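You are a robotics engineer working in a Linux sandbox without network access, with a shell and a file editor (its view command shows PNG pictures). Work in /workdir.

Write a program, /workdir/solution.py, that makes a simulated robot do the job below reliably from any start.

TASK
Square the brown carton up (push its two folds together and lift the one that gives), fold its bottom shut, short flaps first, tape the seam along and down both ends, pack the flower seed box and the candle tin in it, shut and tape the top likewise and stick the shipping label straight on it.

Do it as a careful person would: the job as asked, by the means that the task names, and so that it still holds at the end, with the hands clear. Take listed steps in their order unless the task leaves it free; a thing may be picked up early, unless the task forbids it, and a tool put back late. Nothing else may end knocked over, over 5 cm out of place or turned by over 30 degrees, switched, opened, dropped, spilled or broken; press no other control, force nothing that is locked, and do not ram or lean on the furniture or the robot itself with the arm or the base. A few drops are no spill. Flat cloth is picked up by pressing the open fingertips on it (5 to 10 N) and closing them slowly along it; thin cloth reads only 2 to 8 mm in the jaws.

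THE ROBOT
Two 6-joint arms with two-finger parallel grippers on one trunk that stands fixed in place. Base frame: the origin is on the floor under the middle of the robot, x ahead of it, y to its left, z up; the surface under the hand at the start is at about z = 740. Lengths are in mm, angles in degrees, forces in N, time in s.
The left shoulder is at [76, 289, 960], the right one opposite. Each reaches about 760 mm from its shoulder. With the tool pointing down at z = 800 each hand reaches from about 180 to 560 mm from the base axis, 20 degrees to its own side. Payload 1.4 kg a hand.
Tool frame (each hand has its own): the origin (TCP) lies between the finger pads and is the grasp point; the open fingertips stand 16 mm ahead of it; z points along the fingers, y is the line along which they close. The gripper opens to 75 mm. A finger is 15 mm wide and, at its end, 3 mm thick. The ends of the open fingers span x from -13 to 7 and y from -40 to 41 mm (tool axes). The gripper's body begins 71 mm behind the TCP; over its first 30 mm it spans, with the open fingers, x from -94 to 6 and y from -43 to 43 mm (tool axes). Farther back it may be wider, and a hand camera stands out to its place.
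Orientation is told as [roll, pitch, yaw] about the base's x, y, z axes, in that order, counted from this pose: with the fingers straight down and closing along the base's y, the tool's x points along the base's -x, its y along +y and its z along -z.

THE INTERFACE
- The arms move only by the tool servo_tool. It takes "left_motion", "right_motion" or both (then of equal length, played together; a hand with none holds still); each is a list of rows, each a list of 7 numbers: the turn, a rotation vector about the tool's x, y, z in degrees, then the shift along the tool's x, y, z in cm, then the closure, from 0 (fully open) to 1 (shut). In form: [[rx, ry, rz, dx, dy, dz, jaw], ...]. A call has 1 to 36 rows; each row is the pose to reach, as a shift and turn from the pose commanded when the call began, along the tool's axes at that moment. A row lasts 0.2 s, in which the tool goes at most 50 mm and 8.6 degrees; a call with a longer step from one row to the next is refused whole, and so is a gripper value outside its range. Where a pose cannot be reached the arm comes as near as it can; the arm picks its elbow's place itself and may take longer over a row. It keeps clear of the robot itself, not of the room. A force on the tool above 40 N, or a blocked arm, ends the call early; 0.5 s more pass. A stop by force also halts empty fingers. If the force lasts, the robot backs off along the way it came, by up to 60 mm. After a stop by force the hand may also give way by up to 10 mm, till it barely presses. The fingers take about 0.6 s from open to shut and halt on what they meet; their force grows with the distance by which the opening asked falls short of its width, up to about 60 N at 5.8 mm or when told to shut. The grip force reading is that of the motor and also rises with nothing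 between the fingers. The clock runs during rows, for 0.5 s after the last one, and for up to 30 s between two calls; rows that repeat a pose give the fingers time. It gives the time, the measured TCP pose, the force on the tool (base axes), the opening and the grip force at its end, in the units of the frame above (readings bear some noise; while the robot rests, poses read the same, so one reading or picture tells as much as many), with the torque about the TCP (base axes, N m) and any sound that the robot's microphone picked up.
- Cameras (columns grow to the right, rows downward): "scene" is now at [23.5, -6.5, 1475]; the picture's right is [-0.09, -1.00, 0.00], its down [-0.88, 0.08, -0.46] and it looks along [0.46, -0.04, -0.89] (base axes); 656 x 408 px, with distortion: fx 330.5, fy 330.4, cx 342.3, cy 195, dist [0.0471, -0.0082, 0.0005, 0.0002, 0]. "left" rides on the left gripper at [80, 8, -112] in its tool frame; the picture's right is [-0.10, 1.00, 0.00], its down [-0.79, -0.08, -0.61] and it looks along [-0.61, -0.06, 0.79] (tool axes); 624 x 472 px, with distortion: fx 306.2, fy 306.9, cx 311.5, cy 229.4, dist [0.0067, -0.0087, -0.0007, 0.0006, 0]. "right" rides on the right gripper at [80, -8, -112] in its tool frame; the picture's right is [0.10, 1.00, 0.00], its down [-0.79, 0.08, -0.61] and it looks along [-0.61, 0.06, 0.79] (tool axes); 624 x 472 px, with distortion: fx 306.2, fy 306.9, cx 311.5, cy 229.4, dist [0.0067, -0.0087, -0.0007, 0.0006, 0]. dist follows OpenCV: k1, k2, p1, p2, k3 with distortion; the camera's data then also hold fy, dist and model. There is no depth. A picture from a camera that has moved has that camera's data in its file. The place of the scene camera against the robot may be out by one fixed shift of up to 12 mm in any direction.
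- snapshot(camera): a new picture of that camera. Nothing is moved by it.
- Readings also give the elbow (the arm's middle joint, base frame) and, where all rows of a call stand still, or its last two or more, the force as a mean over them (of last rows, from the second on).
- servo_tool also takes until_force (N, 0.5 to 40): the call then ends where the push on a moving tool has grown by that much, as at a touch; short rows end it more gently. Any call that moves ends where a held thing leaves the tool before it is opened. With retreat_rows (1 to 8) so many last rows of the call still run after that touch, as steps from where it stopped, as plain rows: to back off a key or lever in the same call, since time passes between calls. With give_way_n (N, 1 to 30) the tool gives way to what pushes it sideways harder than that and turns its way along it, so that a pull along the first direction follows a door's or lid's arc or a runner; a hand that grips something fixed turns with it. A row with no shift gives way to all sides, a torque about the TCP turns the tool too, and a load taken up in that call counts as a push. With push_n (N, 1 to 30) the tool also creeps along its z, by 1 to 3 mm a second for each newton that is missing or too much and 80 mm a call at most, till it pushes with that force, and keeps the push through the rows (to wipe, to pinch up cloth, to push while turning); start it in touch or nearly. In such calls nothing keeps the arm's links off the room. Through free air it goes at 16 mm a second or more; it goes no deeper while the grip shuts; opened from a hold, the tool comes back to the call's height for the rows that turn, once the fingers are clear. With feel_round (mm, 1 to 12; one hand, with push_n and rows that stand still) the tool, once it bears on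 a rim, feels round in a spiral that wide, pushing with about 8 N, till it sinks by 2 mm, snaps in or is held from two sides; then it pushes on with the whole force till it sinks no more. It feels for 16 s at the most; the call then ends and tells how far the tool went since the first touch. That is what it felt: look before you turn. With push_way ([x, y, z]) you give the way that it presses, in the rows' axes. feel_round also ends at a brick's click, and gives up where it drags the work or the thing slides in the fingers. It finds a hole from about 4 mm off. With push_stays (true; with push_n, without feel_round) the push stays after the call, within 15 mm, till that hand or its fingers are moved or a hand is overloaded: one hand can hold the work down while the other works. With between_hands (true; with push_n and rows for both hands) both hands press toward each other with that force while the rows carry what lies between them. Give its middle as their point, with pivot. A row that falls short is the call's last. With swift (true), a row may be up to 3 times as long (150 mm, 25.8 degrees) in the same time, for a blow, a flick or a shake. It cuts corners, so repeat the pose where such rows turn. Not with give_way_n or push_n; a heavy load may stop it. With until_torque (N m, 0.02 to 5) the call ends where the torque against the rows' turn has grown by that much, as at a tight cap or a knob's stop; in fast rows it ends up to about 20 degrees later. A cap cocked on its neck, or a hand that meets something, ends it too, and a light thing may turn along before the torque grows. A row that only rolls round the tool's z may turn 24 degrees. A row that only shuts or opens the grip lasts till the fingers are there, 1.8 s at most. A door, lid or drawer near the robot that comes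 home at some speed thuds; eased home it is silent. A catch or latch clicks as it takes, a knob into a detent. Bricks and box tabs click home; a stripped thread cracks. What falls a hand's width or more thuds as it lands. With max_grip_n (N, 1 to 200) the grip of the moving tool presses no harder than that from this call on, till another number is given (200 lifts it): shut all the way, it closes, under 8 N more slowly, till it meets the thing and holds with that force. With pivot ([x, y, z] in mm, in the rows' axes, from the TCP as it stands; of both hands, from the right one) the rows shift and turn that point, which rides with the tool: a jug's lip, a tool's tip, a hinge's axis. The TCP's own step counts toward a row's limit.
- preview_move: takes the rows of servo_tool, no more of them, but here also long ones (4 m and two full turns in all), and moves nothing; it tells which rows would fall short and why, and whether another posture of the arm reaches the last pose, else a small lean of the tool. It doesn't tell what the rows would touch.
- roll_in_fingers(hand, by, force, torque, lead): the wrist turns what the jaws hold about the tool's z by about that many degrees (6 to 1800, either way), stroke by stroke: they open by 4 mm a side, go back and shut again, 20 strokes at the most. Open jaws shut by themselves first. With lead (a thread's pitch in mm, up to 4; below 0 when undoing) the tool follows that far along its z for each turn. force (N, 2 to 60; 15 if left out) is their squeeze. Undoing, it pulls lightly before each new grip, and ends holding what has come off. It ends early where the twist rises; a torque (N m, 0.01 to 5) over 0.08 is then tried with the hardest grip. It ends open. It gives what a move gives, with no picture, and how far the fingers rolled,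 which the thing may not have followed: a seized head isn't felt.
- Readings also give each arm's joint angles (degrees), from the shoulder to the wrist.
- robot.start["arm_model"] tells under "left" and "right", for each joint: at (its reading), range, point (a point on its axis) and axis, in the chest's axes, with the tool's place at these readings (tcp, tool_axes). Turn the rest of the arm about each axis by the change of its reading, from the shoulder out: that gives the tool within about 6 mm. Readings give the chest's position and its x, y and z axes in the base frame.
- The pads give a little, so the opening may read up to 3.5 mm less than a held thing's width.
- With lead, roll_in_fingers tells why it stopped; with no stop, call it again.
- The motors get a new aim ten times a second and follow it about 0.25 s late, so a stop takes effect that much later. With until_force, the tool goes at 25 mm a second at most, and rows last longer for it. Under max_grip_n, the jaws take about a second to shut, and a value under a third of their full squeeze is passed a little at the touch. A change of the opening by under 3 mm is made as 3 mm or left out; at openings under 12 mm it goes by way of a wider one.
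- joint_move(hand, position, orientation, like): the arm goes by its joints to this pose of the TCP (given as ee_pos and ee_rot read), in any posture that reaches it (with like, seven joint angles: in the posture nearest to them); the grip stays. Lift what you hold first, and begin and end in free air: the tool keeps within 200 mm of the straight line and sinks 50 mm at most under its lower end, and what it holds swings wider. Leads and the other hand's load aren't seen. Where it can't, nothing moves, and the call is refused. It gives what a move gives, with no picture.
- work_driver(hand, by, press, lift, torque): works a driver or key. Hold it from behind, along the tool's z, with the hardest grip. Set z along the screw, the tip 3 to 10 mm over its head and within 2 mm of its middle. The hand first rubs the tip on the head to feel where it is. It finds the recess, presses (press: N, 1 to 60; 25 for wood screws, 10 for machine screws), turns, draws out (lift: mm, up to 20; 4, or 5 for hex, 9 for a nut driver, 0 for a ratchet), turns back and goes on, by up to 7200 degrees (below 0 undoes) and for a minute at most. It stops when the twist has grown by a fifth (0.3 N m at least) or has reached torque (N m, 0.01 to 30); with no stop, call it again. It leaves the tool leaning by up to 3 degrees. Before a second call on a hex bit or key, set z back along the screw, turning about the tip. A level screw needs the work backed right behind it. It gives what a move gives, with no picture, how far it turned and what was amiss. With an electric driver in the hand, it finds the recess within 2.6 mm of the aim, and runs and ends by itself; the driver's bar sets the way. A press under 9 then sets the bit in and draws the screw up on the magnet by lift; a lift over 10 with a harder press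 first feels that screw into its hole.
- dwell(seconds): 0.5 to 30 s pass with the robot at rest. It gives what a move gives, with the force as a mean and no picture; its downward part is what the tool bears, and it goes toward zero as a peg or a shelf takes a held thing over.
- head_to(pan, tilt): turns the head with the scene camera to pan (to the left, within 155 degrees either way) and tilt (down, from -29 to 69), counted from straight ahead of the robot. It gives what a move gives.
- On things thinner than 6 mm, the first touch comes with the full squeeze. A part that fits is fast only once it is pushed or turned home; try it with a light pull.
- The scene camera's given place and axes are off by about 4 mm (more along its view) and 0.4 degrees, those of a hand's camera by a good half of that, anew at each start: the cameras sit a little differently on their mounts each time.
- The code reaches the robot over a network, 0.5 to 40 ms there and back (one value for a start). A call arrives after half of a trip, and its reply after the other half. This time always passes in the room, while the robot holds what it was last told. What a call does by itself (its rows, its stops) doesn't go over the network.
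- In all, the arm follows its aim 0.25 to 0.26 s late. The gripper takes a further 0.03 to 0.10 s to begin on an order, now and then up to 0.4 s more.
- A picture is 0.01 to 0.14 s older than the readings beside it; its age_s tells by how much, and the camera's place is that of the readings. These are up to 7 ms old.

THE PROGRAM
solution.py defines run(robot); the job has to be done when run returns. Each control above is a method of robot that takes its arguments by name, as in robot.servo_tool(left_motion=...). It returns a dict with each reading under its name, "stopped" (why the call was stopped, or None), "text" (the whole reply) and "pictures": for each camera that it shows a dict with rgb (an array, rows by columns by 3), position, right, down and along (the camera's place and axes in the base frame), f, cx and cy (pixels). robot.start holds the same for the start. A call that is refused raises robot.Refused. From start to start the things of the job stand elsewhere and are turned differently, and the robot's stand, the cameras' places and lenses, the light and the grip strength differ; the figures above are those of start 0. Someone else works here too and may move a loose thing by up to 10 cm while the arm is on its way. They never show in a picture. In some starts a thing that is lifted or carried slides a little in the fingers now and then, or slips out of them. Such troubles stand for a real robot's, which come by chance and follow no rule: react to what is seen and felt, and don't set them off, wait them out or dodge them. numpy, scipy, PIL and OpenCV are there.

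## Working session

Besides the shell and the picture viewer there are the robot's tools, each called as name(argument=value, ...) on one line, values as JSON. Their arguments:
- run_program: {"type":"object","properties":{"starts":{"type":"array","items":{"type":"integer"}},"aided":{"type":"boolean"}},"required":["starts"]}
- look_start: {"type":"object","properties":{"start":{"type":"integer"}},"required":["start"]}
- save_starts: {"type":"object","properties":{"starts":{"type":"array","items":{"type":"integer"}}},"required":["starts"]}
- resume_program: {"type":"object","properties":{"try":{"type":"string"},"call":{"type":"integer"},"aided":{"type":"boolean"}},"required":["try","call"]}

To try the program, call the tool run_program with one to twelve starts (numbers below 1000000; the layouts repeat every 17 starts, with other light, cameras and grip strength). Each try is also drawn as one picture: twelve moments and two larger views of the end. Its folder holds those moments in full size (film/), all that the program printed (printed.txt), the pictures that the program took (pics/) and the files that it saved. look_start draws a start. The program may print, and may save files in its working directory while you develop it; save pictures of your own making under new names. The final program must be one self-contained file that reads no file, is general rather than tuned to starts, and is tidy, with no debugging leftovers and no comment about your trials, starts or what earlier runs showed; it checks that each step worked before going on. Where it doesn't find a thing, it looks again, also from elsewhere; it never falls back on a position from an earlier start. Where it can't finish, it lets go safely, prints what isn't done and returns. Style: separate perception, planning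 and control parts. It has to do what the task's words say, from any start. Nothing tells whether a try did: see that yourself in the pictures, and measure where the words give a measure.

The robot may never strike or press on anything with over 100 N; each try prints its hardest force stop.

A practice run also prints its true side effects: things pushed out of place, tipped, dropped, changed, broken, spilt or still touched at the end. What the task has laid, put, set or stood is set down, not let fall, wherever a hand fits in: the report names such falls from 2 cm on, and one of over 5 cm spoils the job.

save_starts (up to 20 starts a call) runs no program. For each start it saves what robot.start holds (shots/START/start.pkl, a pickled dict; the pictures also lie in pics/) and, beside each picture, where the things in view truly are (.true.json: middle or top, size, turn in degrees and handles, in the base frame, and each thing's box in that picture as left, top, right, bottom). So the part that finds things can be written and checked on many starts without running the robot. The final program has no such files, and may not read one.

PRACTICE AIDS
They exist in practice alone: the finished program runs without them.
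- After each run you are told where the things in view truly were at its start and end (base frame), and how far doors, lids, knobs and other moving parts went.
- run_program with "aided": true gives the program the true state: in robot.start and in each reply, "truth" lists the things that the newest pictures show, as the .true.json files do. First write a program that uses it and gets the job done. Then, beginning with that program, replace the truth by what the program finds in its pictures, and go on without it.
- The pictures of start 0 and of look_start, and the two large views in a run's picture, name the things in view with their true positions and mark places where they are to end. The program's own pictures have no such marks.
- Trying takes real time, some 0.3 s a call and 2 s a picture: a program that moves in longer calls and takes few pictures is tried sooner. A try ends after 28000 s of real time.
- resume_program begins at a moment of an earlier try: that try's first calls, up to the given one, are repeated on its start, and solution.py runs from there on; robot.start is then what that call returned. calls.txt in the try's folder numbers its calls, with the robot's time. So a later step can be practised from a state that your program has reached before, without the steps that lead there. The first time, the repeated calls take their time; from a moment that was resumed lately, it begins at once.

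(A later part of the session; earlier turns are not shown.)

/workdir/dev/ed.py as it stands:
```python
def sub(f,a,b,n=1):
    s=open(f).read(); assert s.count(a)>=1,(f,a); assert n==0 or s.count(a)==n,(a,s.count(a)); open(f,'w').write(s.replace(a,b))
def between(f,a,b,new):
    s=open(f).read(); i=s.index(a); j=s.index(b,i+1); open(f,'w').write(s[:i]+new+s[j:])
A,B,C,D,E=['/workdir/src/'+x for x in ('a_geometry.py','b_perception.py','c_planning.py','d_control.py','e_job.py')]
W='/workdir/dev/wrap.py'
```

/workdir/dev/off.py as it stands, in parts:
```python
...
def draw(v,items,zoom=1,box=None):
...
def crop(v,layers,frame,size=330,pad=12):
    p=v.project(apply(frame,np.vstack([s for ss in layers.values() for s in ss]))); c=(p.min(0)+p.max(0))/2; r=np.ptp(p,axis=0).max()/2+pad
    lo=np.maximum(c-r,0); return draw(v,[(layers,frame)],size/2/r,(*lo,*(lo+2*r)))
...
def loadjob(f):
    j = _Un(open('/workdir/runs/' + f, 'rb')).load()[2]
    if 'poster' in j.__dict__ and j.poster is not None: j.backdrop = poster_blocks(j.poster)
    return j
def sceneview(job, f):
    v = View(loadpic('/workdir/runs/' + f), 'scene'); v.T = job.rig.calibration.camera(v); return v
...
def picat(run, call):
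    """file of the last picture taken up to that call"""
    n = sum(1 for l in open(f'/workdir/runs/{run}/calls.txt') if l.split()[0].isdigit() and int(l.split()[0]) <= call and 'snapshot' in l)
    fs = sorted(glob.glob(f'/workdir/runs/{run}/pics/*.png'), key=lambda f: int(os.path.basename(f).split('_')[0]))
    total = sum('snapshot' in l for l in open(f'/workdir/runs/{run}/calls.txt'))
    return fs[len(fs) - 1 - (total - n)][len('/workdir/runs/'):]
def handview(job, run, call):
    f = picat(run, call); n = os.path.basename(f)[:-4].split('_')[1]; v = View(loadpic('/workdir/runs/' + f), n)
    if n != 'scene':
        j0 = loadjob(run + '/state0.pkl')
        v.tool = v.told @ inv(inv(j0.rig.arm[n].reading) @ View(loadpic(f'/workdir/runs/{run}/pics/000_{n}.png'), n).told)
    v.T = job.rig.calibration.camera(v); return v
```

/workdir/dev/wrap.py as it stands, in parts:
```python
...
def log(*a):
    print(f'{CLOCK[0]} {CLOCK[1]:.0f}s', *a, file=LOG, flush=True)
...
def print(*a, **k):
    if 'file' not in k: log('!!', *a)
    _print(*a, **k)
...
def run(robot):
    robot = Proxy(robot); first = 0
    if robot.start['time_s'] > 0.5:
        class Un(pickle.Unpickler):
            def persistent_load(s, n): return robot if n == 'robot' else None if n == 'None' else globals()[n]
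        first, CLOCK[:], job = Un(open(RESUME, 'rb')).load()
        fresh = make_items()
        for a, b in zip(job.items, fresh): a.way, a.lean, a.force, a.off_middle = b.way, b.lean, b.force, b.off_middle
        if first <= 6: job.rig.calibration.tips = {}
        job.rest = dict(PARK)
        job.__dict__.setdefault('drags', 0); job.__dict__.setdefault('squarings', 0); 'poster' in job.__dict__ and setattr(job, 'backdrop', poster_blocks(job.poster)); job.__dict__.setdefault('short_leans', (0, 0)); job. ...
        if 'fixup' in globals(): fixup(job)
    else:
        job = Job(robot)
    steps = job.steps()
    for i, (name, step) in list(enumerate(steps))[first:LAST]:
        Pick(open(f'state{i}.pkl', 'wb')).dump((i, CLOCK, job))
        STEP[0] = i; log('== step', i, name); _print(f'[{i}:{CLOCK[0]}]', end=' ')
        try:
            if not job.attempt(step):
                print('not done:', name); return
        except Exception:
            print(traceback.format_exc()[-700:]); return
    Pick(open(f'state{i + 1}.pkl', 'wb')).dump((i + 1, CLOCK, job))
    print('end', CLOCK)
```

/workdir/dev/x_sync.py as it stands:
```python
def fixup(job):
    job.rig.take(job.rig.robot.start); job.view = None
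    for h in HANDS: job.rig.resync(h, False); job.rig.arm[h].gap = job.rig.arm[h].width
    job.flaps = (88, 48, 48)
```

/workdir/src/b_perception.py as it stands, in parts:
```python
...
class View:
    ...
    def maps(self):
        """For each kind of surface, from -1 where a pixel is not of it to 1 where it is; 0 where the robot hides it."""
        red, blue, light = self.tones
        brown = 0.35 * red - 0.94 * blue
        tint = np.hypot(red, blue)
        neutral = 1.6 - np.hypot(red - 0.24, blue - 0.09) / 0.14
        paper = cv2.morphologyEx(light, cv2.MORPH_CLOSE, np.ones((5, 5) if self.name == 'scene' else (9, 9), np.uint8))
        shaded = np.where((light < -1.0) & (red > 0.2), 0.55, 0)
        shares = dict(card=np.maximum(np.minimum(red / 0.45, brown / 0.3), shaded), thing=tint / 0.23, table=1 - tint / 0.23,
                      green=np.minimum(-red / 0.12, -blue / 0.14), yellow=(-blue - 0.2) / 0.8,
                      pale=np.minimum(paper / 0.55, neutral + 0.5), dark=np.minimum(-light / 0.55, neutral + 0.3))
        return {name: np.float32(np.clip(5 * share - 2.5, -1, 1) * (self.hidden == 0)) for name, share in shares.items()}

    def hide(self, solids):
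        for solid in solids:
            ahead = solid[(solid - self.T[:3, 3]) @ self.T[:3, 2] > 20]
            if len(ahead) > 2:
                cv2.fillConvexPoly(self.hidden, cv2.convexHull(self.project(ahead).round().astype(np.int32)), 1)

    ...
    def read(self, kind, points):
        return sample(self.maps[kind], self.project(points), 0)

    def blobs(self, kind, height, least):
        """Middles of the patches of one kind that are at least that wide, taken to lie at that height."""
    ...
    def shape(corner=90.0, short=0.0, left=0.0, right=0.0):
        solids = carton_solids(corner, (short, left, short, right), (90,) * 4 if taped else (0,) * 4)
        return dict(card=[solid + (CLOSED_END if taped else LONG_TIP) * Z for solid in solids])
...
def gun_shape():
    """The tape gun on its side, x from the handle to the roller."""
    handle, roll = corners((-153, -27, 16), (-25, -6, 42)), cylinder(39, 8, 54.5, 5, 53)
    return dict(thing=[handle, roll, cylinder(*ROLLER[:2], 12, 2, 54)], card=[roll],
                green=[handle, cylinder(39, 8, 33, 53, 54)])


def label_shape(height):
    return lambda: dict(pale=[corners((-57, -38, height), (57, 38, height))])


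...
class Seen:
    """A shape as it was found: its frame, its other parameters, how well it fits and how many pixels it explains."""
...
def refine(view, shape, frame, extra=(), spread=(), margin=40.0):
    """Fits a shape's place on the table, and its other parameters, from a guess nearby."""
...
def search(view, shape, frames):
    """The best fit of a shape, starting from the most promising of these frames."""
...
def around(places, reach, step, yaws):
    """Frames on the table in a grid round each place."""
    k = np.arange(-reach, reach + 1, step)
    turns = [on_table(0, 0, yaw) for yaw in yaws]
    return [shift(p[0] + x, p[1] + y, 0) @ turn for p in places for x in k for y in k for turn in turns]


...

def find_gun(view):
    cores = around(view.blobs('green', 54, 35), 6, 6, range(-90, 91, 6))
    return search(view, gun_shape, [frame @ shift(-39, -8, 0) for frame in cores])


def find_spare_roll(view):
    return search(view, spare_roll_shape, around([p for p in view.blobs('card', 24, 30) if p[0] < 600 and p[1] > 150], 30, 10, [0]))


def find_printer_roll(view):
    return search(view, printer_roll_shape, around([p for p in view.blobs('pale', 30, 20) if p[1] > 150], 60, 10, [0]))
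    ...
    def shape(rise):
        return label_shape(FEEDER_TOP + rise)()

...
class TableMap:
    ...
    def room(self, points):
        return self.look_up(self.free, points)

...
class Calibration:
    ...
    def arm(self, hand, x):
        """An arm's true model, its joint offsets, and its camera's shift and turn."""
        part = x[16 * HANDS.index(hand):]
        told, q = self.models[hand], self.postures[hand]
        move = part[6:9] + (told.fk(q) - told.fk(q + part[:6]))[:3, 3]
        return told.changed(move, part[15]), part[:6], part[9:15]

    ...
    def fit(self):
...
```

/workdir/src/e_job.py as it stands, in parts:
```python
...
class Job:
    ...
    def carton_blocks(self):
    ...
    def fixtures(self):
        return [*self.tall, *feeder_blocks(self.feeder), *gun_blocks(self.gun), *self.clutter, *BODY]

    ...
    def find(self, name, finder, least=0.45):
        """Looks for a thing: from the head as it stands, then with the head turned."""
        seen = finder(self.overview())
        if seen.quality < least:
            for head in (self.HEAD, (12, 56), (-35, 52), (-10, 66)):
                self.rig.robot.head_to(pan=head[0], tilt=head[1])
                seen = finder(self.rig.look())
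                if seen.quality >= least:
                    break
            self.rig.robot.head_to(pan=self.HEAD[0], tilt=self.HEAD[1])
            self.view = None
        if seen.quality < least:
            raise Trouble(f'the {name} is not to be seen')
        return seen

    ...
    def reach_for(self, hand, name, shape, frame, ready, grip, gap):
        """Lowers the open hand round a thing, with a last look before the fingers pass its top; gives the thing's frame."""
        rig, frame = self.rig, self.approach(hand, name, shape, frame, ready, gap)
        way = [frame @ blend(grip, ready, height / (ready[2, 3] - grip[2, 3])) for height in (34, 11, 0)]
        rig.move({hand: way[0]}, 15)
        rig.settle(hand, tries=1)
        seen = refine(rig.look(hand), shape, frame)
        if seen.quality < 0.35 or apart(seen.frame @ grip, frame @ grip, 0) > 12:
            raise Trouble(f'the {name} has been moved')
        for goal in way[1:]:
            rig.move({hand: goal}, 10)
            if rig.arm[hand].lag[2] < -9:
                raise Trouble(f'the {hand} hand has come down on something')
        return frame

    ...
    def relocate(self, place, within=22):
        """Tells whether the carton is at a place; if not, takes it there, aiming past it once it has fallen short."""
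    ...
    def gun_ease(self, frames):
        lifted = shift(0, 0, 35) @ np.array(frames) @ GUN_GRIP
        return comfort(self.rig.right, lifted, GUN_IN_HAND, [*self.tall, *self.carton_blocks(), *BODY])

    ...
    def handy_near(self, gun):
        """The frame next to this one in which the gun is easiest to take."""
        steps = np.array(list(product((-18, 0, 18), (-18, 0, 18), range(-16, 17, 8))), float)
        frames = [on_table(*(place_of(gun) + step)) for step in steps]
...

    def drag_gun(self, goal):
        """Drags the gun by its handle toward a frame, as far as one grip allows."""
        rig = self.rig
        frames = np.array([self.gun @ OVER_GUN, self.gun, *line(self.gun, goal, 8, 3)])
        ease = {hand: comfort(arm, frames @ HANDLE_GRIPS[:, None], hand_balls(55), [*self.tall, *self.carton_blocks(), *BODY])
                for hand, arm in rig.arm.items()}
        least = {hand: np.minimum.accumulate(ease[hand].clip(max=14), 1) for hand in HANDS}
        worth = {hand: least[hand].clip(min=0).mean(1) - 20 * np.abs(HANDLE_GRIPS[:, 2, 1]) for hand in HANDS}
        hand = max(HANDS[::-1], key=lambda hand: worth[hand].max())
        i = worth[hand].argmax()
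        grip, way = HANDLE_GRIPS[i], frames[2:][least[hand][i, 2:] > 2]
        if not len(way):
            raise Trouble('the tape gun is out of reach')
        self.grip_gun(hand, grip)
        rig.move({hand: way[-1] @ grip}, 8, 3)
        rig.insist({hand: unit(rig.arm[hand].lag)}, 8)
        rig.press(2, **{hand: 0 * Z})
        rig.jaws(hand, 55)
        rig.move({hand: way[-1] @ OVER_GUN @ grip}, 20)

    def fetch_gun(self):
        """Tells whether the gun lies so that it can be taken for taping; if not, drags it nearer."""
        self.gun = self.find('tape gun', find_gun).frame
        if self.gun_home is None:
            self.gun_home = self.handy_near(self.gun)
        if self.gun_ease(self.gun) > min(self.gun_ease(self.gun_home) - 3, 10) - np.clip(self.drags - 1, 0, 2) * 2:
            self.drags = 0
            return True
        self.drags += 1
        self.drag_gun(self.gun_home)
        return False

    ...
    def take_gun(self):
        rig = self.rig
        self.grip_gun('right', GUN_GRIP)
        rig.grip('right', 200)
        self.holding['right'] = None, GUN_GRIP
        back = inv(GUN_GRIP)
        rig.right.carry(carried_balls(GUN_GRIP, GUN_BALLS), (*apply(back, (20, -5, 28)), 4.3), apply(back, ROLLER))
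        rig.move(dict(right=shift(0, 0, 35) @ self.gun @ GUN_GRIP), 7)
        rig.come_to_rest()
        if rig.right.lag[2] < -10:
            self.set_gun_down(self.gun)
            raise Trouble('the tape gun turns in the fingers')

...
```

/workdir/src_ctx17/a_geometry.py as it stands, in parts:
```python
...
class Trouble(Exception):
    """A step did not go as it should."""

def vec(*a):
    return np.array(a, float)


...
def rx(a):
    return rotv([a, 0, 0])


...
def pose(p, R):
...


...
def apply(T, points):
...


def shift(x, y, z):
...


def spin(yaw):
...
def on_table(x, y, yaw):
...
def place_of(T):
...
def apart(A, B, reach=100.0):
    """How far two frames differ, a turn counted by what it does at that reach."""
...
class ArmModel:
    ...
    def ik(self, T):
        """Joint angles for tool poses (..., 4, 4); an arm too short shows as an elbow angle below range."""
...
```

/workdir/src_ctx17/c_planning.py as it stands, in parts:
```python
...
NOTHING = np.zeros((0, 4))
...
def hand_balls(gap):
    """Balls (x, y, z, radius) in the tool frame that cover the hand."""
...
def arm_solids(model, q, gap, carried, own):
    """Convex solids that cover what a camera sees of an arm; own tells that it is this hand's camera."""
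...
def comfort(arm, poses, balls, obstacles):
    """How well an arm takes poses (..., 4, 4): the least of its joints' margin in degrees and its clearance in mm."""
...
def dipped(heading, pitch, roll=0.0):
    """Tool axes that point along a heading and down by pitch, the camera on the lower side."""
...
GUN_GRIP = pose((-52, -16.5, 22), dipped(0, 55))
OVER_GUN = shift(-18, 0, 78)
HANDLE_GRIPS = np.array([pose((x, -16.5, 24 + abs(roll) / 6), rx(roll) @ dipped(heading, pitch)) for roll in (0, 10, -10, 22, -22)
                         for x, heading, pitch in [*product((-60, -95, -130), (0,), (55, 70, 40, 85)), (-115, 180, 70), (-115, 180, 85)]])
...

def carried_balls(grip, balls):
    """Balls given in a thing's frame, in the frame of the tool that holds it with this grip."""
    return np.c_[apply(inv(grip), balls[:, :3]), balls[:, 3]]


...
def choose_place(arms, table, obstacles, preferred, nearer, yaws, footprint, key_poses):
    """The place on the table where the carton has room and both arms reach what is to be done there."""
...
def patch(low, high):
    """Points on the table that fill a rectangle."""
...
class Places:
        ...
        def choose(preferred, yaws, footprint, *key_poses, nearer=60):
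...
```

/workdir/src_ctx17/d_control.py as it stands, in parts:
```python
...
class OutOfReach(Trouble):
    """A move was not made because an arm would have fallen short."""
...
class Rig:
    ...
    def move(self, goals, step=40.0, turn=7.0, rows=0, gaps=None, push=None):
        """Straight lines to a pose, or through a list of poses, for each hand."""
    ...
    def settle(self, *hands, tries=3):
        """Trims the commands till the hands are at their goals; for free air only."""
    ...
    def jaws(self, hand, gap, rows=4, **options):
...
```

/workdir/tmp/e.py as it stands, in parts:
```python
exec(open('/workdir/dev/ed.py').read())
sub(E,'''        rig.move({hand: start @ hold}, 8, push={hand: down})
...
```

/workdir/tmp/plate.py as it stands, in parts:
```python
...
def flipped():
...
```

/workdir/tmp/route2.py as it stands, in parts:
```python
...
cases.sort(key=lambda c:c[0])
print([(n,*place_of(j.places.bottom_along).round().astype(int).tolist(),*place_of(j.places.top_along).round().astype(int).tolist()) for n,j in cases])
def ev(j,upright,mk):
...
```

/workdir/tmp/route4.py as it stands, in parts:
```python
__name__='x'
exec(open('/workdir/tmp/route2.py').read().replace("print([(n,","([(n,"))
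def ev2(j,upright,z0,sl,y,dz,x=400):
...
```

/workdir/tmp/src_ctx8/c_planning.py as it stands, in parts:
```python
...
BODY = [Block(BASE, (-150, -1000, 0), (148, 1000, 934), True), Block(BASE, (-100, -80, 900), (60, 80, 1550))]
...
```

View /workdir/tmp/a.png

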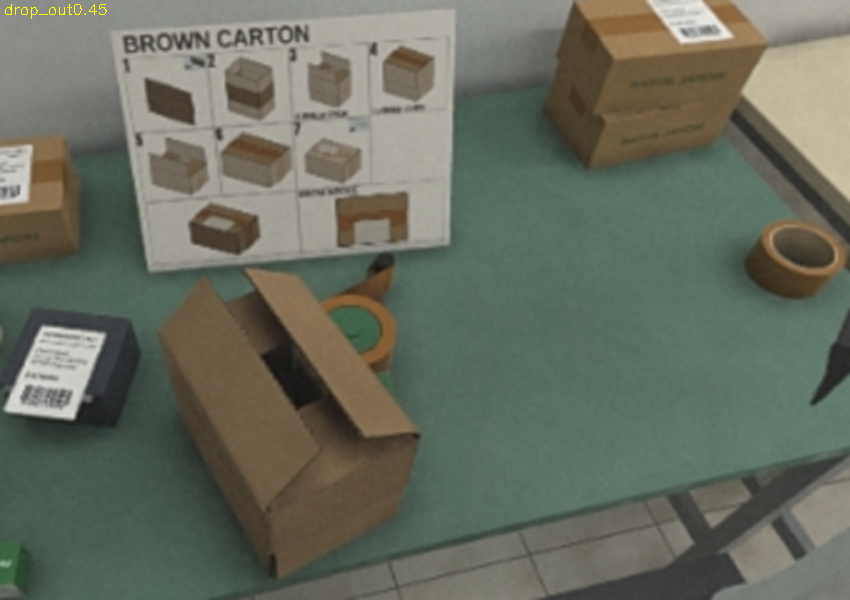

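```bash
cd /workdir && sed -n '/def fetch(/,/def gun_stop/p' src/e_job.py; sed -n '/^class TableMap/,/^class /p' src/b_perception.py | head -50; sed -n '/^def choose_place/,$p' src/c_planning.py
```

```text
    def fetch(self):
        self.observe('flat')
        if self.ready_to_square(self.carton.frame):
            return True
        self.drag_flat(self.carton.frame, 0)
        return False

    def drag_flat(self, start, height):
        """Presses the carton flat with the fingertips and drags it to its place, keeping away from the back of the table."""
        rig, goal = self.rig, self.places.flat
        touches = plan_drag(rig.arm, start, goal, self.at_table())

        def at(frame, z):
            return {hand: drag_pose(rig.arm[hand], frame, spot, z, pitch) for hand, (spot, pitch) in touches.items()}

        if len(touches) == 1:
            goal = pose(blend(start, goal, 0.45)[:3, 3], start[:3, :3])
            way = line(start, goal, 10)
        else:
            beyond = blend(start, goal, 1 + min(12 / apart(start, goal, 0), 1.2))
            near, far = sorted((start, beyond), key=lambda frame: frame[0, 3])
            bend = blend(on_table(near[0, 3], far[1, 3], yaw_of(goal)), near, 0.25)
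            way = line(start, bend, 10, 2.5) + line(bend, beyond, 10, 2.5)
        for hand, ready in at(start, height + 60).items():
            self.go(hand, ready, 0)
        rig.move(at(start, height + 22), 15)
        rig.settle(*touches)
        self.confirm(25)
        rig.move(at(start, 8), 8, rows=4, push=dict.fromkeys(touches, -(8 - 2 * len(touches)) * Z))
        rig.play({hand: [at(frame, 8)[hand] for frame in way] for hand in touches})
        rig.press(2, **dict.fromkeys(touches, 0 * Z))
        self.state, self.carton.frame = 'flat', goal
        rig.move(at(goal, 70), 20)

    def square(self):
        self.observe('flat', 'lying')
        if self.squarings and (self.state == 'flat' or self.carton.quality < 0.8):
            self.observe('ajar', 'lying')
        flat, corner = (self.carton.frame, 0.0) if self.state == 'flat' else (self.carton.frame @ spin(-90), self.carton.extra[0])
        if corner > 80:
            self.state = 'lying'
            return True
        if corner < 50 and not self.ready_to_square(flat):
            self.drag_flat(flat, SHORT * sincos(corner)[0])
            return False
        squaring = Squaring(self.rig, flat, corner, plan_stop(self.rig.left, flat, self.at_table()))
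        for hand, ready in squaring.ready(45).items():
            self.go(hand, ready, squaring.gaps[hand])
        self.rig.move(squaring.ready(0), 15)
        self.rig.settle(*HANDS)
        self.confirm()
        self.squarings += 1
        squaring.push_folds(15 if self.squarings == 1 else 19)
        squaring.lift()
        self.state, self.carton.frame = 'lying', flat @ spin(90)
        squaring.bend_over()
        return False

    def tip_up(self, goal, far, height):
        """Pinches the upper flap and tips the carton onto its far end; the flap stays in the hand."""
        rig = self.rig
        tipping = Tipping(self.carton.frame, goal, far, height)
        self.go('right', flap_ready(tipping.frame, height, 55), 45)
        rig.move(dict(right=flap_ready(tipping.frame, height, 7)))
        rig.settle('right')
        self.confirm()
        rig.move(dict(right=[flap_ready(tipping.frame, height, 7, 55), tipping.at(0)]), 15)
        if not 1.5 < rig.grip('right', 15) < 7:
            raise Trouble('the flap is not between the fingers')
        rig.play(dict(right=[tipping.at(share) for share in np.linspace(0, 1, 25)[1:]]))
        rig.move(dict(right=shift(0, 0, -20) @ tipping.at(1)), 4)

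    def leave_flap(self, hand):
        arm = self.rig.arm[hand]
        self.rig.jaws(hand, 25)
        self.rig.move({hand: off_flap(arm, arm.goal, [*self.tall, *BODY])}, 20)

    def invert(self):
        if self.observe('lying', 'inverted') == 'inverted':
            return True
        self.tip_up(self.places.bottom_across @ spin(90), LONG_TIP, SHORT + CARD / 2)
        self.state, self.carton.frame = 'inverted', self.places.bottom_across
        self.leave_flap('right')
        return False

    # Shutting an end.

    @property
    def leans(self):
        """How far the two long flaps were last seen to lean in."""
        return [angle if abs(angle) > 7 else 0.0 for angle in self.carton.extra[2:]]

    def relocate(self, place, within=22):
        """Tells whether the carton is at a place; if not, takes it there, aiming past it once it has fallen short."""
        start = self.carton.frame
        place = facing(place, yaw_of(start))
        off = apart(start, place)
        if off < within + 6 * np.clip(self.nudges - 1, 0, 4):
            self.nudges = 0
            return True
        goal = blend(start, place, 1 + min(self.nudges, 1) * 14 / off)
        self.slide(goal) if min(self.leans) > STANDING else self.lead(goal)
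        self.nudges += 1
        return False

    def lead(self, place):
        """Leads the carton over the table by a standing flap."""
        rig, tall = self.rig, [*self.tall, *BODY]
        grips = flap_grips(self.state == 'upright', self.leans)
        hand, grip, way = plan_lead(rig.arm, self.carton.frame, place, grips, tall, self.at_table())
        self.go(hand, off_flap(rig.arm[hand], way[0] @ grip, tall), 35)
        rig.settle(hand)
        self.confirm()
        rig.move({hand: way[0] @ grip}, 15)
        if not 1.5 < rig.grip(hand, 15) < 7:
            raise Trouble('the flap is not between the fingers')
        self.draw(hand, way)

    def draw(self, hand, way):
        """Takes the carton along a way by the flap that the hand holds, and lets go."""
        rig, arm = self.rig, self.rig.arm[hand]
        self.carton.frame = way[-1]
        rig.play({hand: list(way @ inv(way[0]) @ arm.goal)})
        self.leave_flap(hand)

    def slide(self, goal):
        """Slides the carton by its folded long flaps; untaped, they press on the fingers by their own spring."""
        rig, start = self.rig, facing(self.carton.frame, yaw_of(goal))
        hand, hold = plan_slide(rig.arm, start, goal, SHUT_TOP[self.state == 'upright'], [*self.tall, *BODY])
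        self.go(hand, shift(0, 0, 75) @ start @ hold, OPENING)
        rig.settle(hand)
        self.confirm()
        down = np.interp(min(self.leans), (58, 75), (0, -9)) * Z
        rig.move({hand: start @ hold}, 8)
        rig.press(**{hand: down})
        rig.press(**{hand: down + 3 * (goal[:3, 3] - start[:3, 3]) / max(apart(goal, start, 0), 30)})
        rig.move({hand: goal @ hold}, 8, 3)
        rig.move({hand: shift(0, 0, 6) @ goal @ hold}, rows=4, push={hand: 0 * Z})
        self.carton.frame = goal
        rig.move({hand: shift(0, 0, 75) @ goal @ hold}, 15)

    def bend(self, fold, **roles):
        """Pushes flaps over step by step, harder where a hand stays behind; gives the angle at which they stuck, if they did."""
        rig = self.rig
        fold.roles.update(roles)
        pushing = [hand for hand in HANDS if fold.roles[hand] == 'push']
        for mark in (-8, 0):
            rig.move({hand: fold.at(hand, mark) for hand in HANDS}, 12, rows=2, gaps={hand: fold.gap(hand, mark) for hand in HANDS},
                     push=fold.balanced(dict.fromkeys(pushing, 0 * Z)))
        pushes = {hand: (4.5 if fold.short else 7) * fold.way(hand, 0) for hand in pushing}
        for begin, end in zip(fold.marks, fold.marks[1:]):
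            marks = np.linspace(begin, end, int((end - begin) / 5) + 1)[1:]
            ways = {hand: fold.way(hand, end) for hand in pushing}
            pushes = {hand: rotv(SIDE[hand] * (end - begin) * fold.frame[:3, 0]) @ pushes[hand] for hand in pushing}
            paths, gaps = ({hand: [part(hand, mark) for mark in marks] for hand in HANDS} for part in (fold.at, fold.gap))
            rig.play(paths, gaps, fold.balanced(pushes))
            rig.insist(ways, 9 if fold.short or end < 30 else 12, fold.balanced)
            pushes = {hand: rig.arm[hand].push for hand in pushing}
            behind = max(rig.arm[hand].lag @ ways[hand] for hand in pushing)
            if behind > (22 if end > 150 else 14):
                back = {hand: fold.at(hand, min(end - behind, 35)) for hand in HANDS}
                rig.move(back, 8, rows=5, gaps=dict.fromkeys(pushing, 35), push=dict.fromkeys(HANDS, 0 * Z))
                rig.move({hand: shift(0, 0, 50 if hand in pushing else 75) @ back[hand] for hand in HANDS}, 12)
                return end - behind

    def fold(self, short, upright, leans):
        """Folds the short flaps together or the long ones in turn, and holds them a while, as the creases set slowly.

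        Tells whether it did, and how far the flaps should lean now.
        """
        rig = self.rig
        fold, plain = Folding(self.carton.frame, short, upright, leans), Folding(self.carton.frame, short, upright)
        for hand in HANDS[::-1]:
            self.go(hand, fold.ready(hand), fold.gap(hand, -15))
        rig.settle(*HANDS, tries=1)
        self.confirm()
        rig.move({hand: fold.at(hand, -12) for hand in HANDS})
        rig.settle(*HANDS)
        second, first = sorted(HANDS, key=fold.leans.get)
        for roles in [{}] if short else [{second: 'back'}, {first: 'hold', second: 'push'}]:
            stuck = self.bend(fold, **roles)
            if stuck is not None:
                return False, [max(0.6 * (fold.touch(hand, stuck)[0] - 8), fold.leans[hand]) for hand in HANDS]
        rig.dwell(20 if short else 6)
        rig.play({hand: [plain.at(hand, mark) for mark in np.linspace(fold.marks[-1], 70, 9)[1:]] for hand in HANDS},
                 dict.fromkeys(HANDS, 10), dict.fromkeys(HANDS, 0 * Z))
        rig.move({hand: plain.ready(hand) for hand in HANDS}, 20)
        return True, (70, 70) if short else (48, 48)

    def fold_end(self, upright):
        self.observe('upright' if upright else 'inverted')
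        if self.flaps[0] and abs(yaw_of(self.carton.frame)) < 45:
            self.carton.extra[2:] = long_flap_angles(self.overview(), self.carton, upright)
        places = self.places
        across, along = (places.top_across, places.top_along) if upright else (places.bottom_across, places.bottom_along)
        if min(self.flaps) > 45 and min(self.leans) > 35:
            self.short_leans, self.strips = (0, 0), 0
            return True
        if not self.flaps[0]:
            if self.relocate(across):
                done, self.short_leans = self.fold(True, upright, np.minimum(self.short_leans, 70))
                self.flaps = (88 * done, 0, 0)
        elif self.relocate(along):
            _, leans = self.fold(False, upright, self.leans)
            self.flaps = (88, *leans) if max(leans) > 10 else (0, 0, 0)
        return False

    def gun_stop(self):
class TableMap:
    """How far each place on the table is from its edge and from anything that stands on it or overhangs it."""
    CELL, LOW = 5.0, vec(100, -900)

    def __init__(self, view, ignored, overhang):
        xs, ys = np.arange(self.LOW[0], 950, self.CELL), np.arange(self.LOW[1], 700, self.CELL)
        grid = np.stack(np.broadcast_arrays(xs[:, None], ys[None], TABLE), -1)
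        bare = cv2.blur(view.read('table', grid), (3, 3)) > 0
        cover = np.zeros(view.warm.shape, np.uint8)
        for solid in ignored:
            cv2.fillConvexPoly(cover, cv2.convexHull(view.project(solid).round().astype(np.int32)), 1)
        cover = cv2.dilate(cover, np.ones((9, 9), np.uint8)).astype(np.float32)
        top = cv2.convexHull(cv2.findNonZero(ndimage.binary_opening(bare, iterations=3).astype(np.uint8)))
        within = cv2.fillConvexPoly(np.zeros(bare.shape, np.uint8), top, 1) > 0
        free = (bare | (sample(cover, view.project(grid), 0) > 0.5)) & within & (overhang.distance(grid + FEEDER_TOP * Z) > 3)
        self.free = ndimage.distance_transform_edt(free) * self.CELL
        self.inside = ndimage.distance_transform_edt(within) * self.CELL

    def look_up(self, field, points):
        index = (np.asarray(points, float)[..., :2] - self.LOW) / self.CELL
        return ndimage.map_coordinates(field, np.moveaxis(index, -1, 0), order=1)

    def room(self, points):
        return self.look_up(self.free, points)

    def from_edge(self, points):
        return self.look_up(self.inside, points)


# The flat carton is the target by which the arms and the cameras are calibrated.

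def flat_outline():
    """Edge points of the flat carton in its own frame: upper layer, lower layer, direction, outward."""
    left, right = -108.5, 258.5
    sides = [((left + 3, -SHORT_TIP, 7.5), (36, -SHORT_TIP, 11)), ((46, -LONG_TIP, 12.5), (right - 3, -LONG_TIP, 12.5)),
             ((right, 4 - LONG_TIP, 12.5), (right, -56, 12.5)), ((right + 4, -45, 12), (right + 4, 45, 12)),
             ((right, 56, 12.5), (right, LONG_TIP - 4, 12.5)), ((right - 3, LONG_TIP, 12.5), (46, LONG_TIP, 12.5)),
             ((36, SHORT_TIP, 11), (left + 3, SHORT_TIP, 7.5)), ((left, LONG_TIP - 4, 7), (left, 56, 7)),
             ((left - 3.5, 45, 7), (left - 3.5, -45, 7)), ((left, -56, 7), (left, 4 - LONG_TIP, 7))]
    upper, along = [], []
    for a, b in sides:
        n = round(math.dist(a, b) / 10)
        upper += list(np.linspace(a, b, n))
        along += [unit(np.subtract(b, a))] * n
    upper, along = np.array(upper), np.array(along)
    lower = upper.copy()
    lower[:, 2] = 5 * np.clip((upper[:, 0] - 110) / 150, 0, 1)
    ends = np.abs(along[:, 0]) > 0.9
    lower[ends, 1] = np.sign(upper[ends, 1]) * np.where(upper[ends, 0] < 110, LONG_TIP, SHORT_TIP)
    return upper, lower, along, np.cross(along, Z)
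def choose_place(arms, table, obstacles, preferred, nearer, yaws, footprint, key_poses):
    """The place on the table where the carton has room and both arms reach what is to be done there."""
    steps = np.array(list(product(range(-nearer, 61, 10), range(-80, 81, 10), yaws)), float)
    frames = np.array([on_table(*(preferred + step)) for step in steps])
    points = np.einsum('fij,nj->fni', frames[:, :3, :3], footprint) + frames[:, None, :3, 3]
    edge = table.from_edge(points)
    inland = np.where(table.room(points) < edge - 6, table.room(points), 99)
    worth = 2 * np.minimum(inland - 22, 0).min(1) + 40 * (np.mean(edge > 0, 1) - 1) - np.linalg.norm(steps * (0.05, 0.04, 0.1), axis=1)
    worth += 4 * np.min([obstacle.distance(points + FEEDER_TOP * Z).min(1) - 14 for obstacle in obstacles], 0).clip(max=0)
    for hand, poses, balls in key_poses:
        ease = comfort(arms[hand], frames[:, None] @ np.array(poses), balls, obstacles).min(1)
        worth += np.minimum(ease, 8) + 3 * np.minimum(ease, 3)
    return frames[worth.argmax()]


def patch(low, high):
    """Points on the table that fill a rectangle."""
    xs, ys = (np.linspace(a, b, int((b - a) / 25) + 2) for a, b in zip(low, high))
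    return np.array([(x, y, 0) for x in xs for y in ys])


class Places:
    """Where the carton is to be for each piece of work."""

    def __init__(self, arms, table, obstacles, items):
        def choose(preferred, yaws, footprint, *key_poses, nearer=60):
            return choose_place(arms, table, obstacles, vec(*preferred), nearer, yaws, footprint, key_poses)

        def folding(yaw, short, upright):
            fold = Folding(spin(yaw), short, upright)
            return [(hand, [spin(-yaw) @ T for T in fold.key_poses(hand)], hand_balls(30)) for hand in HANDS]

        def taping(upright):
            poses = taping_key_poses(BASE, upright)
            return [('left', poses['left'], hand_balls(OPENING)), ('right', poses['right'], GUN_IN_HAND)]

        carton = patch((-115, -80), (115, 80))
        lifting = [lift_pose(BASE, 280, 0), arc_pose(BASE, 90, 143), arc_pose(BASE, 137, 143)]
        self.flat = choose((405, -115, -90), range(-20, 21, 5), np.vstack([patch((-112, -127), (262, 127)), patch((-150, -20), (295, 20))]),
                           ('right', lifting, hand_balls(7)), ('left', [stop_pose(BASE, -150, 3, (40, 15, -10))], hand_balls(0)), nearer=10)
        self.bottom_across = choose((400, -125, -90), (0,), carton, *folding(-90, True, False))
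        self.bottom_along = choose((410, -130, 0), (0,), carton, *folding(0, False, False), *taping(False),
                                   *[(hand, [pads(BASE, *p)[hand] for p in TUMBLE], hand_balls(OPENING)) for hand in HANDS])
        self.top_across = choose((385, -70, -90), (-8, 0, 8), carton, *folding(-90, True, True),
                                 ('left', [reach_in(BASE, *p) for item in items for p in item.way], hand_balls(50)))
        self.top_along = choose((420, -110, 0), range(0, 21, 4), carton, *folding(0, False, True), *taping(True))
        self.busy_to = max(self.flat[1, 3] + 250, self.top_across[1, 3] + 185)
```

```bash
cd /workdir && python3 - <<'E'
exec(open('dev/ed.py').read())
sub(B,'''def label_shape(height):''','''def flipped_gun_shape():
    """The tape gun turned over about its handle, so that its side plate is on top."""
    handle, roll, roller = (apply(pose((0, -33, 56), rx(180)), solid) for solid in gun_shape()['thing'])
    plate = np.array([(x, y, z) for x, y in ((-40, 2), (-40, -54), (68, -49), (147, 26)) for z in (54, 56)], float)
    return dict(thing=[handle, roll, roller, plate], green=[handle.clip(max=(-42, 99, 99))], grey=[plate], card=[roll[roll[:, 1] < -70]])


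def label_shape(height):''')
sub(B,'''green=np.minimum(-red / 0.12, -blue / 0.14), yellow=(-blue - 0.2) / 0.8,''','''green=np.minimum(-red / 0.12, -blue / 0.14), yellow=(-blue - 0.2) / 0.8, grey=neutral,''')
between(B,"def find_gun(view):","def find_spare_roll",'''def find_gun(view):
    """The tape gun; its one other parameter tells whether it is flipped."""
    cores, handles = (around(view.blobs('green', height, 35), 6, 6, range(-180, 180, 6)) for height in (54, 35))
    seen = search(view, gun_shape, [frame @ shift(-39, -8, 0) for frame in cores])
    other = search(view, flipped_gun_shape, [frame @ shift(97, 16.5, 0) for frame in handles if seen.quality < 0.65])
    best = max(seen, other, key=lambda fit: fit.quality)
    return Seen(best.frame, (best is other,), best.quality)


''')
E
cat > tmp/fg.py <<'E'
exec(open('/workdir/dev/off.py').read())
ims=[]
def one(j,v,name):
    t=time.time()
    cores, handles = (around(v.blobs('green', height, 35), 6, 6, range(-180, 180, 6)) for height in (54, 35))
    a = search(v, gun_shape, [frame @ shift(-39, -8, 0) for frame in cores]); b = search(v, flipped_gun_shape, [frame @ shift(97, 16.5, 0) for frame in handles])
    print(name,*[f'{place_of(s.frame).round()} {s.quality:.2f}' if s.frame is not None else None for s in (a,b)],f'{time.time()-t:.1f}s', place_of(j.gun).round())
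    return b
for run,st,c in (('129_start170',10,609),('129_start163',10,597),('129_start174',15,1165),('129_start165',10,710)):
    j=loadjob(f'{run}/state{st}.pkl'); v=sceneview(j,picat(run,c)); b=one(j,v,run)
    if b.frame is not None: ims.append(crop(v,flipped_gun_shape(),b.frame)[:320,:320])
j=loadjob('129_start170/state10.pkl'); G=on_table(284,231,-56)
for c in (634,638,644,650):
    v=handview(j,'129_start170',c); a=j.rig.left; v.hide(arm_solids(a.model,a.told.ik(v.tool)+a.offset,55,NOTHING,True))
    s=refine(v,flipped_gun_shape,G,margin=60); print(c,place_of(s.frame),round(s.quality,2)); ims.append(cv2.resize(draw(v,[(flipped_gun_shape(),s.frame)])[:,76:548],(320,320)))
ims=[cv2.copyMakeBorder(i,0,320-i.shape[0],0,320-i.shape[1],0) for i in ims]
cv2.imwrite('tmp/a.png',np.vstack([np.hstack(ims[:4]),np.hstack(ims[-4:])])[...,::-1])
for d in sorted(glob.glob('/workdir/runs/12[79]_*/state10.pkl')):
    run=d.split('/')[-2]; j=loadjob(run+'/state10.pkl'); c=int([l for l in open(f'/workdir/runs/{run}/log.txt') if '== step 10' in l][0].split()[0])
    one(j,sceneview(j,picat(run,c)),run)
E
python3 tmp/fg.py
```

```text
129_start170 [252. 212. -78.] 0.44 [284. 231. -59.] 0.72 0.4s [ 354. -525.   17.]
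129_start163 [ 629. -181.  104.] 0.38 [ 700. -368.  -88.] 0.63 0.4s [ 442. -560.   14.]
129_start174 [ 750. -188.  -13.] 0.19 [ 731. -171.  -95.] 0.53 0.3s [ 458. -524.    6.]
129_start165 [ 518. -345.  -54.] 0.55 [ 405. -218.  116.] 0.36 0.4s [ 478. -536.   14.]
634 [280.7 228.8 -61.6] 0.7
638 [279.3 230.7 -61.3] 0.72
644 [280.4 231.1 -60.8] 0.66
650 [281.7 235.4 -58. ] 0.54
127_start158 [ 594. -660.    3.] 0.76 [358. 353.  99.] 0.26 0.4s [ 593. -661.    2.]
127_start159 [ 501. -525.   10.] 0.73 [ 178.  152. -141.] 0.34 0.4s [ 501. -525.   10.]
127_start160 [ 531. -648.   -7.] 0.77 [295. 396.  98.] 0.31 0.3s [ 531. -647.   -7.]
127_start161 [ 505. -600.    2.] 0.74 [ 566. -733.  -97.] 0.30 0.3s [ 506. -600.    2.]
127_start162 [ 549. -581.    7.] 0.74 [331. 363. 102.] 0.26 0.4s [ 549. -579.    7.]
127_start167 [ 594. -638.    1.] 0.75 [312. 375.  89.] 0.26 0.3s [ 594. -636.    2.]
129_start163 [ 443. -560.   14.] 0.75 [ 429. -533.   30.] 0.43 0.3s [ 442. -560.   14.]
129_start164 [ 571. -599.   13.] 0.71 [365. 465. 116.] 0.22 0.3s [ 572. -599.   12.]
129_start165 [ 477. -535.   14.] 0.72 [ 464. -509.   30.] 0.40 0.3s [ 478. -536.   14.]
129_start166 [ 485. -668.  -12.] 0.76 [ 521. -837. -104.] 0.30 0.3s [ 484. -667.  -11.]
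129_start168 [ 459. -536.  -11.] 0.70 [ 516. -683.  -99.] 0.33 0.3s [ 460. -535.  -11.]
129_start170 [ 356. -526.   17.] 0.68 [ 114. -640. -160.] 0.28 0.4s [ 354. -525.   17.]
129_start171 [ 517. -596.   10.] 0.73 [336. 362.  97.] 0.26 0.4s [ 518. -594.   10.]
129_start172 [ 551. -646.   31.] 0.76 [399. 382.  80.] 0.22 0.3s [ 552. -645.   31.]
129_start173 [ 494. -631.    4.] 0.76 [320. 421. 130.] 0.26 0.4s [ 495. -630.    4.]
129_start174 [ 463. -522.    5.] 0.73 [ 171.  138. -144.] 0.30 0.4s [ 464. -522.    5.]
```

View /workdir/tmp/a.png

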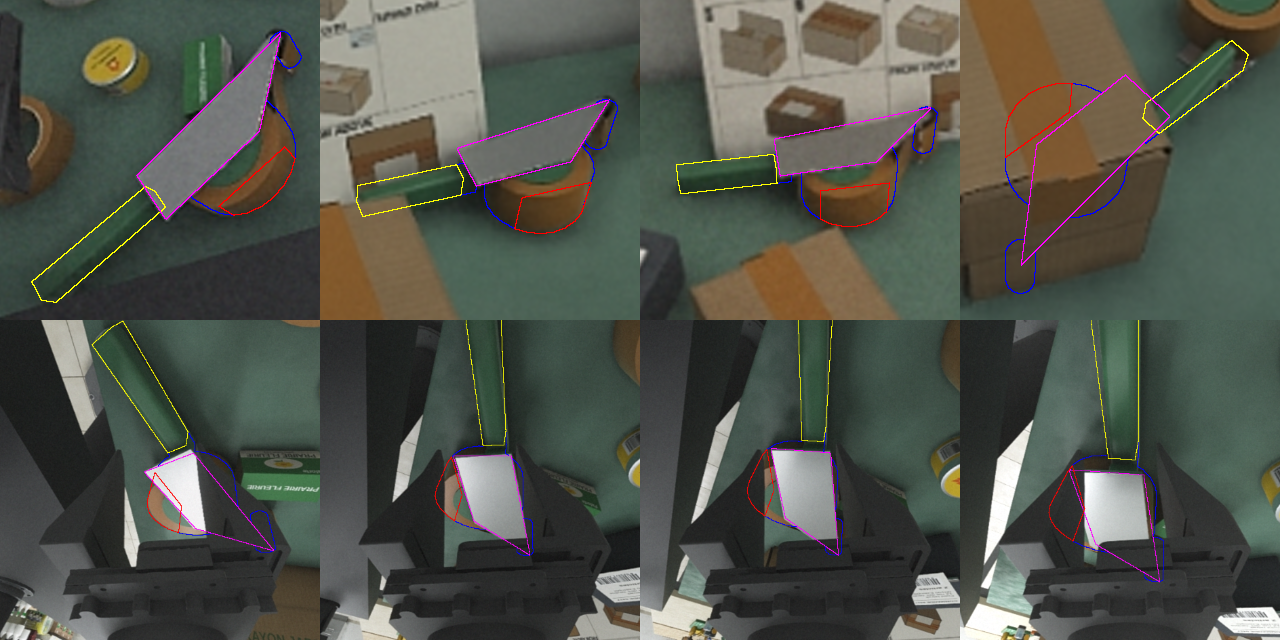

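```bash
cd /workdir && python3 - <<'E'
exec(open('dev/ed.py').read())
sub(B," for frame in handles if seen.quality < 0.65])"," for frame in handles])")
E
cat > tmp/reach.py <<'E'
exec(open('/workdir/dev/off.py').read())
job=loadjob('129_start163/state10.pkl'); job.flaps=(88,90,90); arm=job.rig.right
obst=[*job.tall,*job.carton_blocks(),*BODY]
g=on_table(700,-368,-88)
for roll in (22,35,45,-22,-35,-45):
  print(roll,[ (x,p,comfort(arm,np.array([g@OVER_GUN,g])@pose((x, -16.5, 24 + abs(roll) / 5), rx(roll) @ dipped(0, p)),hand_balls(55),[*job.tall,*BODY]).round().tolist()) for x in (-60,-95) for p in (55,70,85,100)])
G=on_table(453,-443,160)
for out in (0,-25):
 for x,z,p in ((0,27,85),(0,100,80),(0,200,65),(10,295,45),(10,305,35),(-20,268,40),(-80,258,45),(-140,232,50),(-200,185,55),(-250,105,60),(-268,27,65)):
    T=G@spin(180)@pose((120+x+out,16.5,z),dipped(0,p)); print(x,z,p,arm.model.ik(T).round(),comfort(arm,T,hand_balls(22),obst).round())
E
python3 tmp/reach.py
```

```text
22 [(-60, 55, [-3.0, -26.0]), (-60, 70, [-2.0, -33.0]), (-60, 85, [-3.0, -29.0]), (-60, 100, [-4.0, -16.0]), (-95, 55, [-4.0, -21.0]), (-95, 70, [-3.0, -31.0]), (-95, 85, [-2.0, -31.0]), (-95, 100, [-3.0, -22.0])]
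35 [(-60, 55, [8.0, -29.0]), (-60, 70, [8.0, -29.0]), (-60, 85, [8.0, -28.0]), (-60, 100, [8.0, -28.0]), (-95, 55, [8.0, -29.0]), (-95, 70, [8.0, -29.0]), (-95, 85, [8.0, -28.0]), (-95, 100, [8.0, -28.0])]
45 [(-60, 55, [13.0, -24.0]), (-60, 70, [12.0, -24.0]), (-60, 85, [13.0, -24.0]), (-60, 100, [13.0, -24.0]), (-95, 55, [13.0, -24.0]), (-95, 70, [12.0, -24.0]), (-95, 85, [13.0, -24.0]), (-95, 100, [13.0, -24.0])]
-22 [(-60, 55, [-91.0, -85.0]), (-60, 70, [-91.0, -86.0]), (-60, 85, [-91.0, -87.0]), (-60, 100, [-91.0, -88.0]), (-95, 55, [-94.0, -88.0]), (-95, 70, [-92.0, -87.0]), (-95, 85, [-91.0, -86.0]), (-95, 100, [-88.0, -86.0])]
-35 [(-60, 55, [-118.0, -114.0]), (-60, 70, [-120.0, -116.0]), (-60, 85, [-120.0, -117.0]), (-60, 100, [-117.0, -116.0]), (-95, 55, [-120.0, -116.0]), (-95, 70, [-121.0, -117.0]), (-95, 85, [-119.0, -116.0]), (-95, 100, [-115.0, -114.0])]
-45 [(-60, 55, [-136.0, -135.0]), (-60, 70, [-140.0, -138.0]), (-60, 85, [-139.0, -139.0]), (-60, 100, [-136.0, -137.0]), (-95, 55, [-139.0, -137.0]), (-95, 70, [-141.0, -139.0]), (-95, 85, [-139.0, -138.0]), (-95, 100, [-133.0, -134.0])]
0 27 85 [-18.  93.  -3.  84.  90.   2.] -6.0
0 100 80 [-18.  83.   2.  85.  90.   2.] -4.0
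0 200 65 [-18.  58.  30.  68.  91.   2.] 5.0
10 295 45 [-18.  35.  56.  44.  92.   2.] 14.0
10 305 35 [-18.  26.  75.  25.  92.   1.] 20.0
-20 268 40 [-18.  22.  85.  23.  92.   2.] 23.0
-80 258 45 [-17.  13.  97.  26.  92.   2.] 27.0
-140 232 50 [-17.   4. 110.  26.  92.   2.] 32.0
-200 185 55 [-16.  -3. 125.  22.  92.   3.] 37.0
-250 105 60 [-16.  -1. 142.   9.  92.   3.] 34.0
-268 27 65 [-16.  15. 148.  -8.  92.   4.] 18.0
0 27 85 [-18.  87.   9.  79.  90.   2.] -2.0
0 100 80 [-18.  77.  13.  80.  90.   2.] -1.0
0 200 65 [-18.  46.  51.  58.  91.   2.] 12.0
10 295 45 [-18.  28.  67.  40.  92.   2.] 17.0
10 305 35 [-18.  20.  83.  22.  92.   1.] 23.0
-20 268 40 [-17.  17.  92.  21.  92.   2.] 26.0
-80 258 45 [-17.   7. 103.  25.  92.   2.] 29.0
-140 232 50 [-17.  -1. 115.  26.  92.   3.] 33.0
-200 185 55 [-16.  -8. 130.  23.  92.   3.] 38.0
-250 105 60 [-16.  -7. 148.   9.  92.   4.] 26.0
-268 27 65 [-15.  11. 154. -10.  92.   4.] -5.0
```

```bash
cd /workdir && python3 - <<'E'
exec(open('dev/ed.py').read())
sub(C,'''HANDLE_GRIPS = np.array([pose((x, -16.5, 24 + abs(roll) / 6), rx(roll) @ dipped(heading, pitch)) for roll in (0, 10, -10, 22, -22)''',
'''HANDLE_GRIPS = np.array([pose((x, -16.5, 24 + abs(roll) / 6), rx(roll) @ dipped(heading, pitch)) for roll in (0, 10, -10, 22, -22, 34, -34)''')
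sub(C,'''

def carried_balls(grip, balls):''','''
FLIP_PLACE, FLIP_GRIP = on_table(430, -435, 160), pose((-120, -16.5, 25), dipped(180, 70))
FLIP_WAY = [FLIP_PLACE @ pose((x, -16.5, z), dipped(180, pitch)) for x, z, pitch in (
    (-130, 150, 60), (-150, 285, 50), (-170, 300, 35), (-145, 268, 38), (-85, 258, 45), (-25, 232, 50), (35, 185, 55), (85, 105, 60),
    (103, 26, 65))]


def carried_balls(grip, balls):''')
sub(C,'''        self.busy_to =''','''        self.aside = choose((360, -20, 0), (0,), carton)
        self.busy_to =''')
sub(A,'''def vec(*a):''','''class NotSeen(Trouble):
    """A thing was not found in any picture."""


def vec(*a):''')
sub(E,"raise Trouble(f'the {name} is not to be seen')","raise NotSeen(f'the {name} is not to be seen')")
sub(E,"raise Trouble('the tape gun is out of reach')","raise OutOfReach('the tape gun is out of reach')")
sub(E,"def drag_gun(self, goal):","def drag_gun(self, goal, shape):")
sub(E,"        self.grip_gun(hand, grip)\n","        self.grip_gun(hand, grip, shape)\n")
sub(E,"self.grip_gun('right', GUN_GRIP)","self.grip_gun('right', GUN_GRIP, gun_shape)")
between(E,"    def fetch_gun(self):","        rig.settle(hand, tries=1)\n        if not 12 <",'''    def flip_gun(self):
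        """Lifts the flipped gun by the end of its handle till it hangs, and lays it down on its other side."""
        self.grip_gun('right', FLIP_GRIP, flipped_gun_shape)
        self.rig.move(dict(right=FLIP_WAY), 12, 3)
        self.rig.jaws('right', 55)
        self.rig.move(dict(right=shift(0, 0, 80) @ FLIP_WAY[-1]), 20)

    def right_gun(self):
        """Tells whether the gun lies so that it can be taken for taping; if not, drags it toward that or turns it over."""
        seen = self.find('tape gun', find_gun)
        self.gun, (flipped,) = seen.frame, seen.extra
        if self.gun_home is None:
            self.gun_home = self.handy_near(self.gun)
        if flipped:
            self.flip_gun() if apart(self.gun, FLIP_PLACE) < 35 else self.drag_gun(FLIP_PLACE, flipped_gun_shape)
            return False
        handy = self.gun_ease(self.gun) > min(self.gun_ease(self.gun_home) - 3, 10) - np.clip(self.drags - 1, 0, 2) * 2
        if handy and self.gun[1, 3] < max(self.places.bottom_along[1, 3] - 220, self.gun_home[1, 3] + 25):
            self.drags = 0
            return True
        self.drags += 1
        self.drag_gun(self.gun_home, gun_shape)
        return False

    def fetch_gun(self):
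        """Tells whether the gun is ready to be taken. Where it is hidden or hemmed in, the carton makes room."""
        try:
            return self.right_gun()
        except (NotSeen, OutOfReach):
            if self.relocate(self.places.aside):
                raise
            return False

    def grip_gun(self, hand, grip, shape):
        rig = self.rig
        self.gun = self.reach_for(hand, 'tape gun', shape, self.gun, OVER_GUN @ grip, grip, 55)
''')
sub(W,"        if 'fixup' in globals(): fixup(job)","""        if job.places and not hasattr(job.places, 'aside'): job.places.aside = choose_place(job.rig.arm, job.table, job.fixtures(), vec(360, -20, 0), 60, (0,), patch((-115, -80), (115, 80)), ())
        if 'fixup' in globals(): fixup(job)""")
E
sed -n 28,40p src/a_geometry.py; cat > tmp/t.py <<'E'
__name__='x'
exec(open('/workdir/tmp/route2.py').read().replace("print([(n,","([(n,"))
for n,j in cases:
    a=choose_place(j.rig.arm, j.table, j.fixtures(), vec(360, -20, 0), 60, (0,), patch((-115, -80), (115, 80)), ())
    e=comfort(j.rig.right,np.array([FLIP_PLACE@OVER_GUN@FLIP_GRIP,FLIP_PLACE@FLIP_GRIP,*FLIP_WAY]),hand_balls(55),[*j.tall,*j.carton_blocks(),*BODY])
    print(n,place_of(a),place_of(j.feeder).round(),e.round()[[0,1,2,3,-1]])
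E
python3 tmp/t.py
```

```text
class Trouble(Exception):
    """A step did not go as it should."""


class NotSeen(Trouble):
    """A thing was not found in any picture."""


def vec(*a):
    return np.array(a, float)

0 [360. -20.   0.] [520. 143. -24.] [14. 20. 20. 14. 29.]
1 [420. -50.   0.] [674.  46. -26.] [10. 17. 18. 11. 33.]
2 [370. -20.   0.] [616.  60. -23.] [16. 21. 22. 15. 26.]
3 [360. -20.   0.] [584. -19.   1.] [13. 19. 20. 13. 30.]
4 [360. -20.   0.] [566.  89. -33.] [13. 18. 19. 12. 30.]
5 [420. -30.   0.] [657. -61.  31.] [12. 18. 19. 12. 31.]
6 [360. -40.   0.] [429. 129.  36.] [11. 17. 18. 11. 32.]
7 [370. -20.   0.] [620.  61.   8.] [15. 20. 21. 14. 28.]
8 [370. -20.   0.] [570. 127.  10.] [13. 18. 19. 12. 31.]
9 [420. -70.   0.] [594.  65. -24.] [14. 20. 20. 14. 30.]
10 [360. -40.   0.] [525. 114.  14.] [11. 17. 18. 11. 33.]
11 [370. -20.   0.] [527. 143. -22.] [10. 17. 18. 10. 34.]
12 [360. -20.   0.] [593.  68.   4.] [12. 18. 19. 12. 31.]
13 [330.   0.   0.] [531.  23. -13.] [  7. -14.  19.  12.  31.]
14 [420. -20.   0.] [658.  20.  -4.] [12. 18. 19. 12. 31.]
15 [360. -20.   0.] [537. 189. -11.] [12. 18. 19. 12. 31.]
16 [330. -20.   0.] [540.  21.  32.] [-10. -31.  19.  12.  31.]
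```

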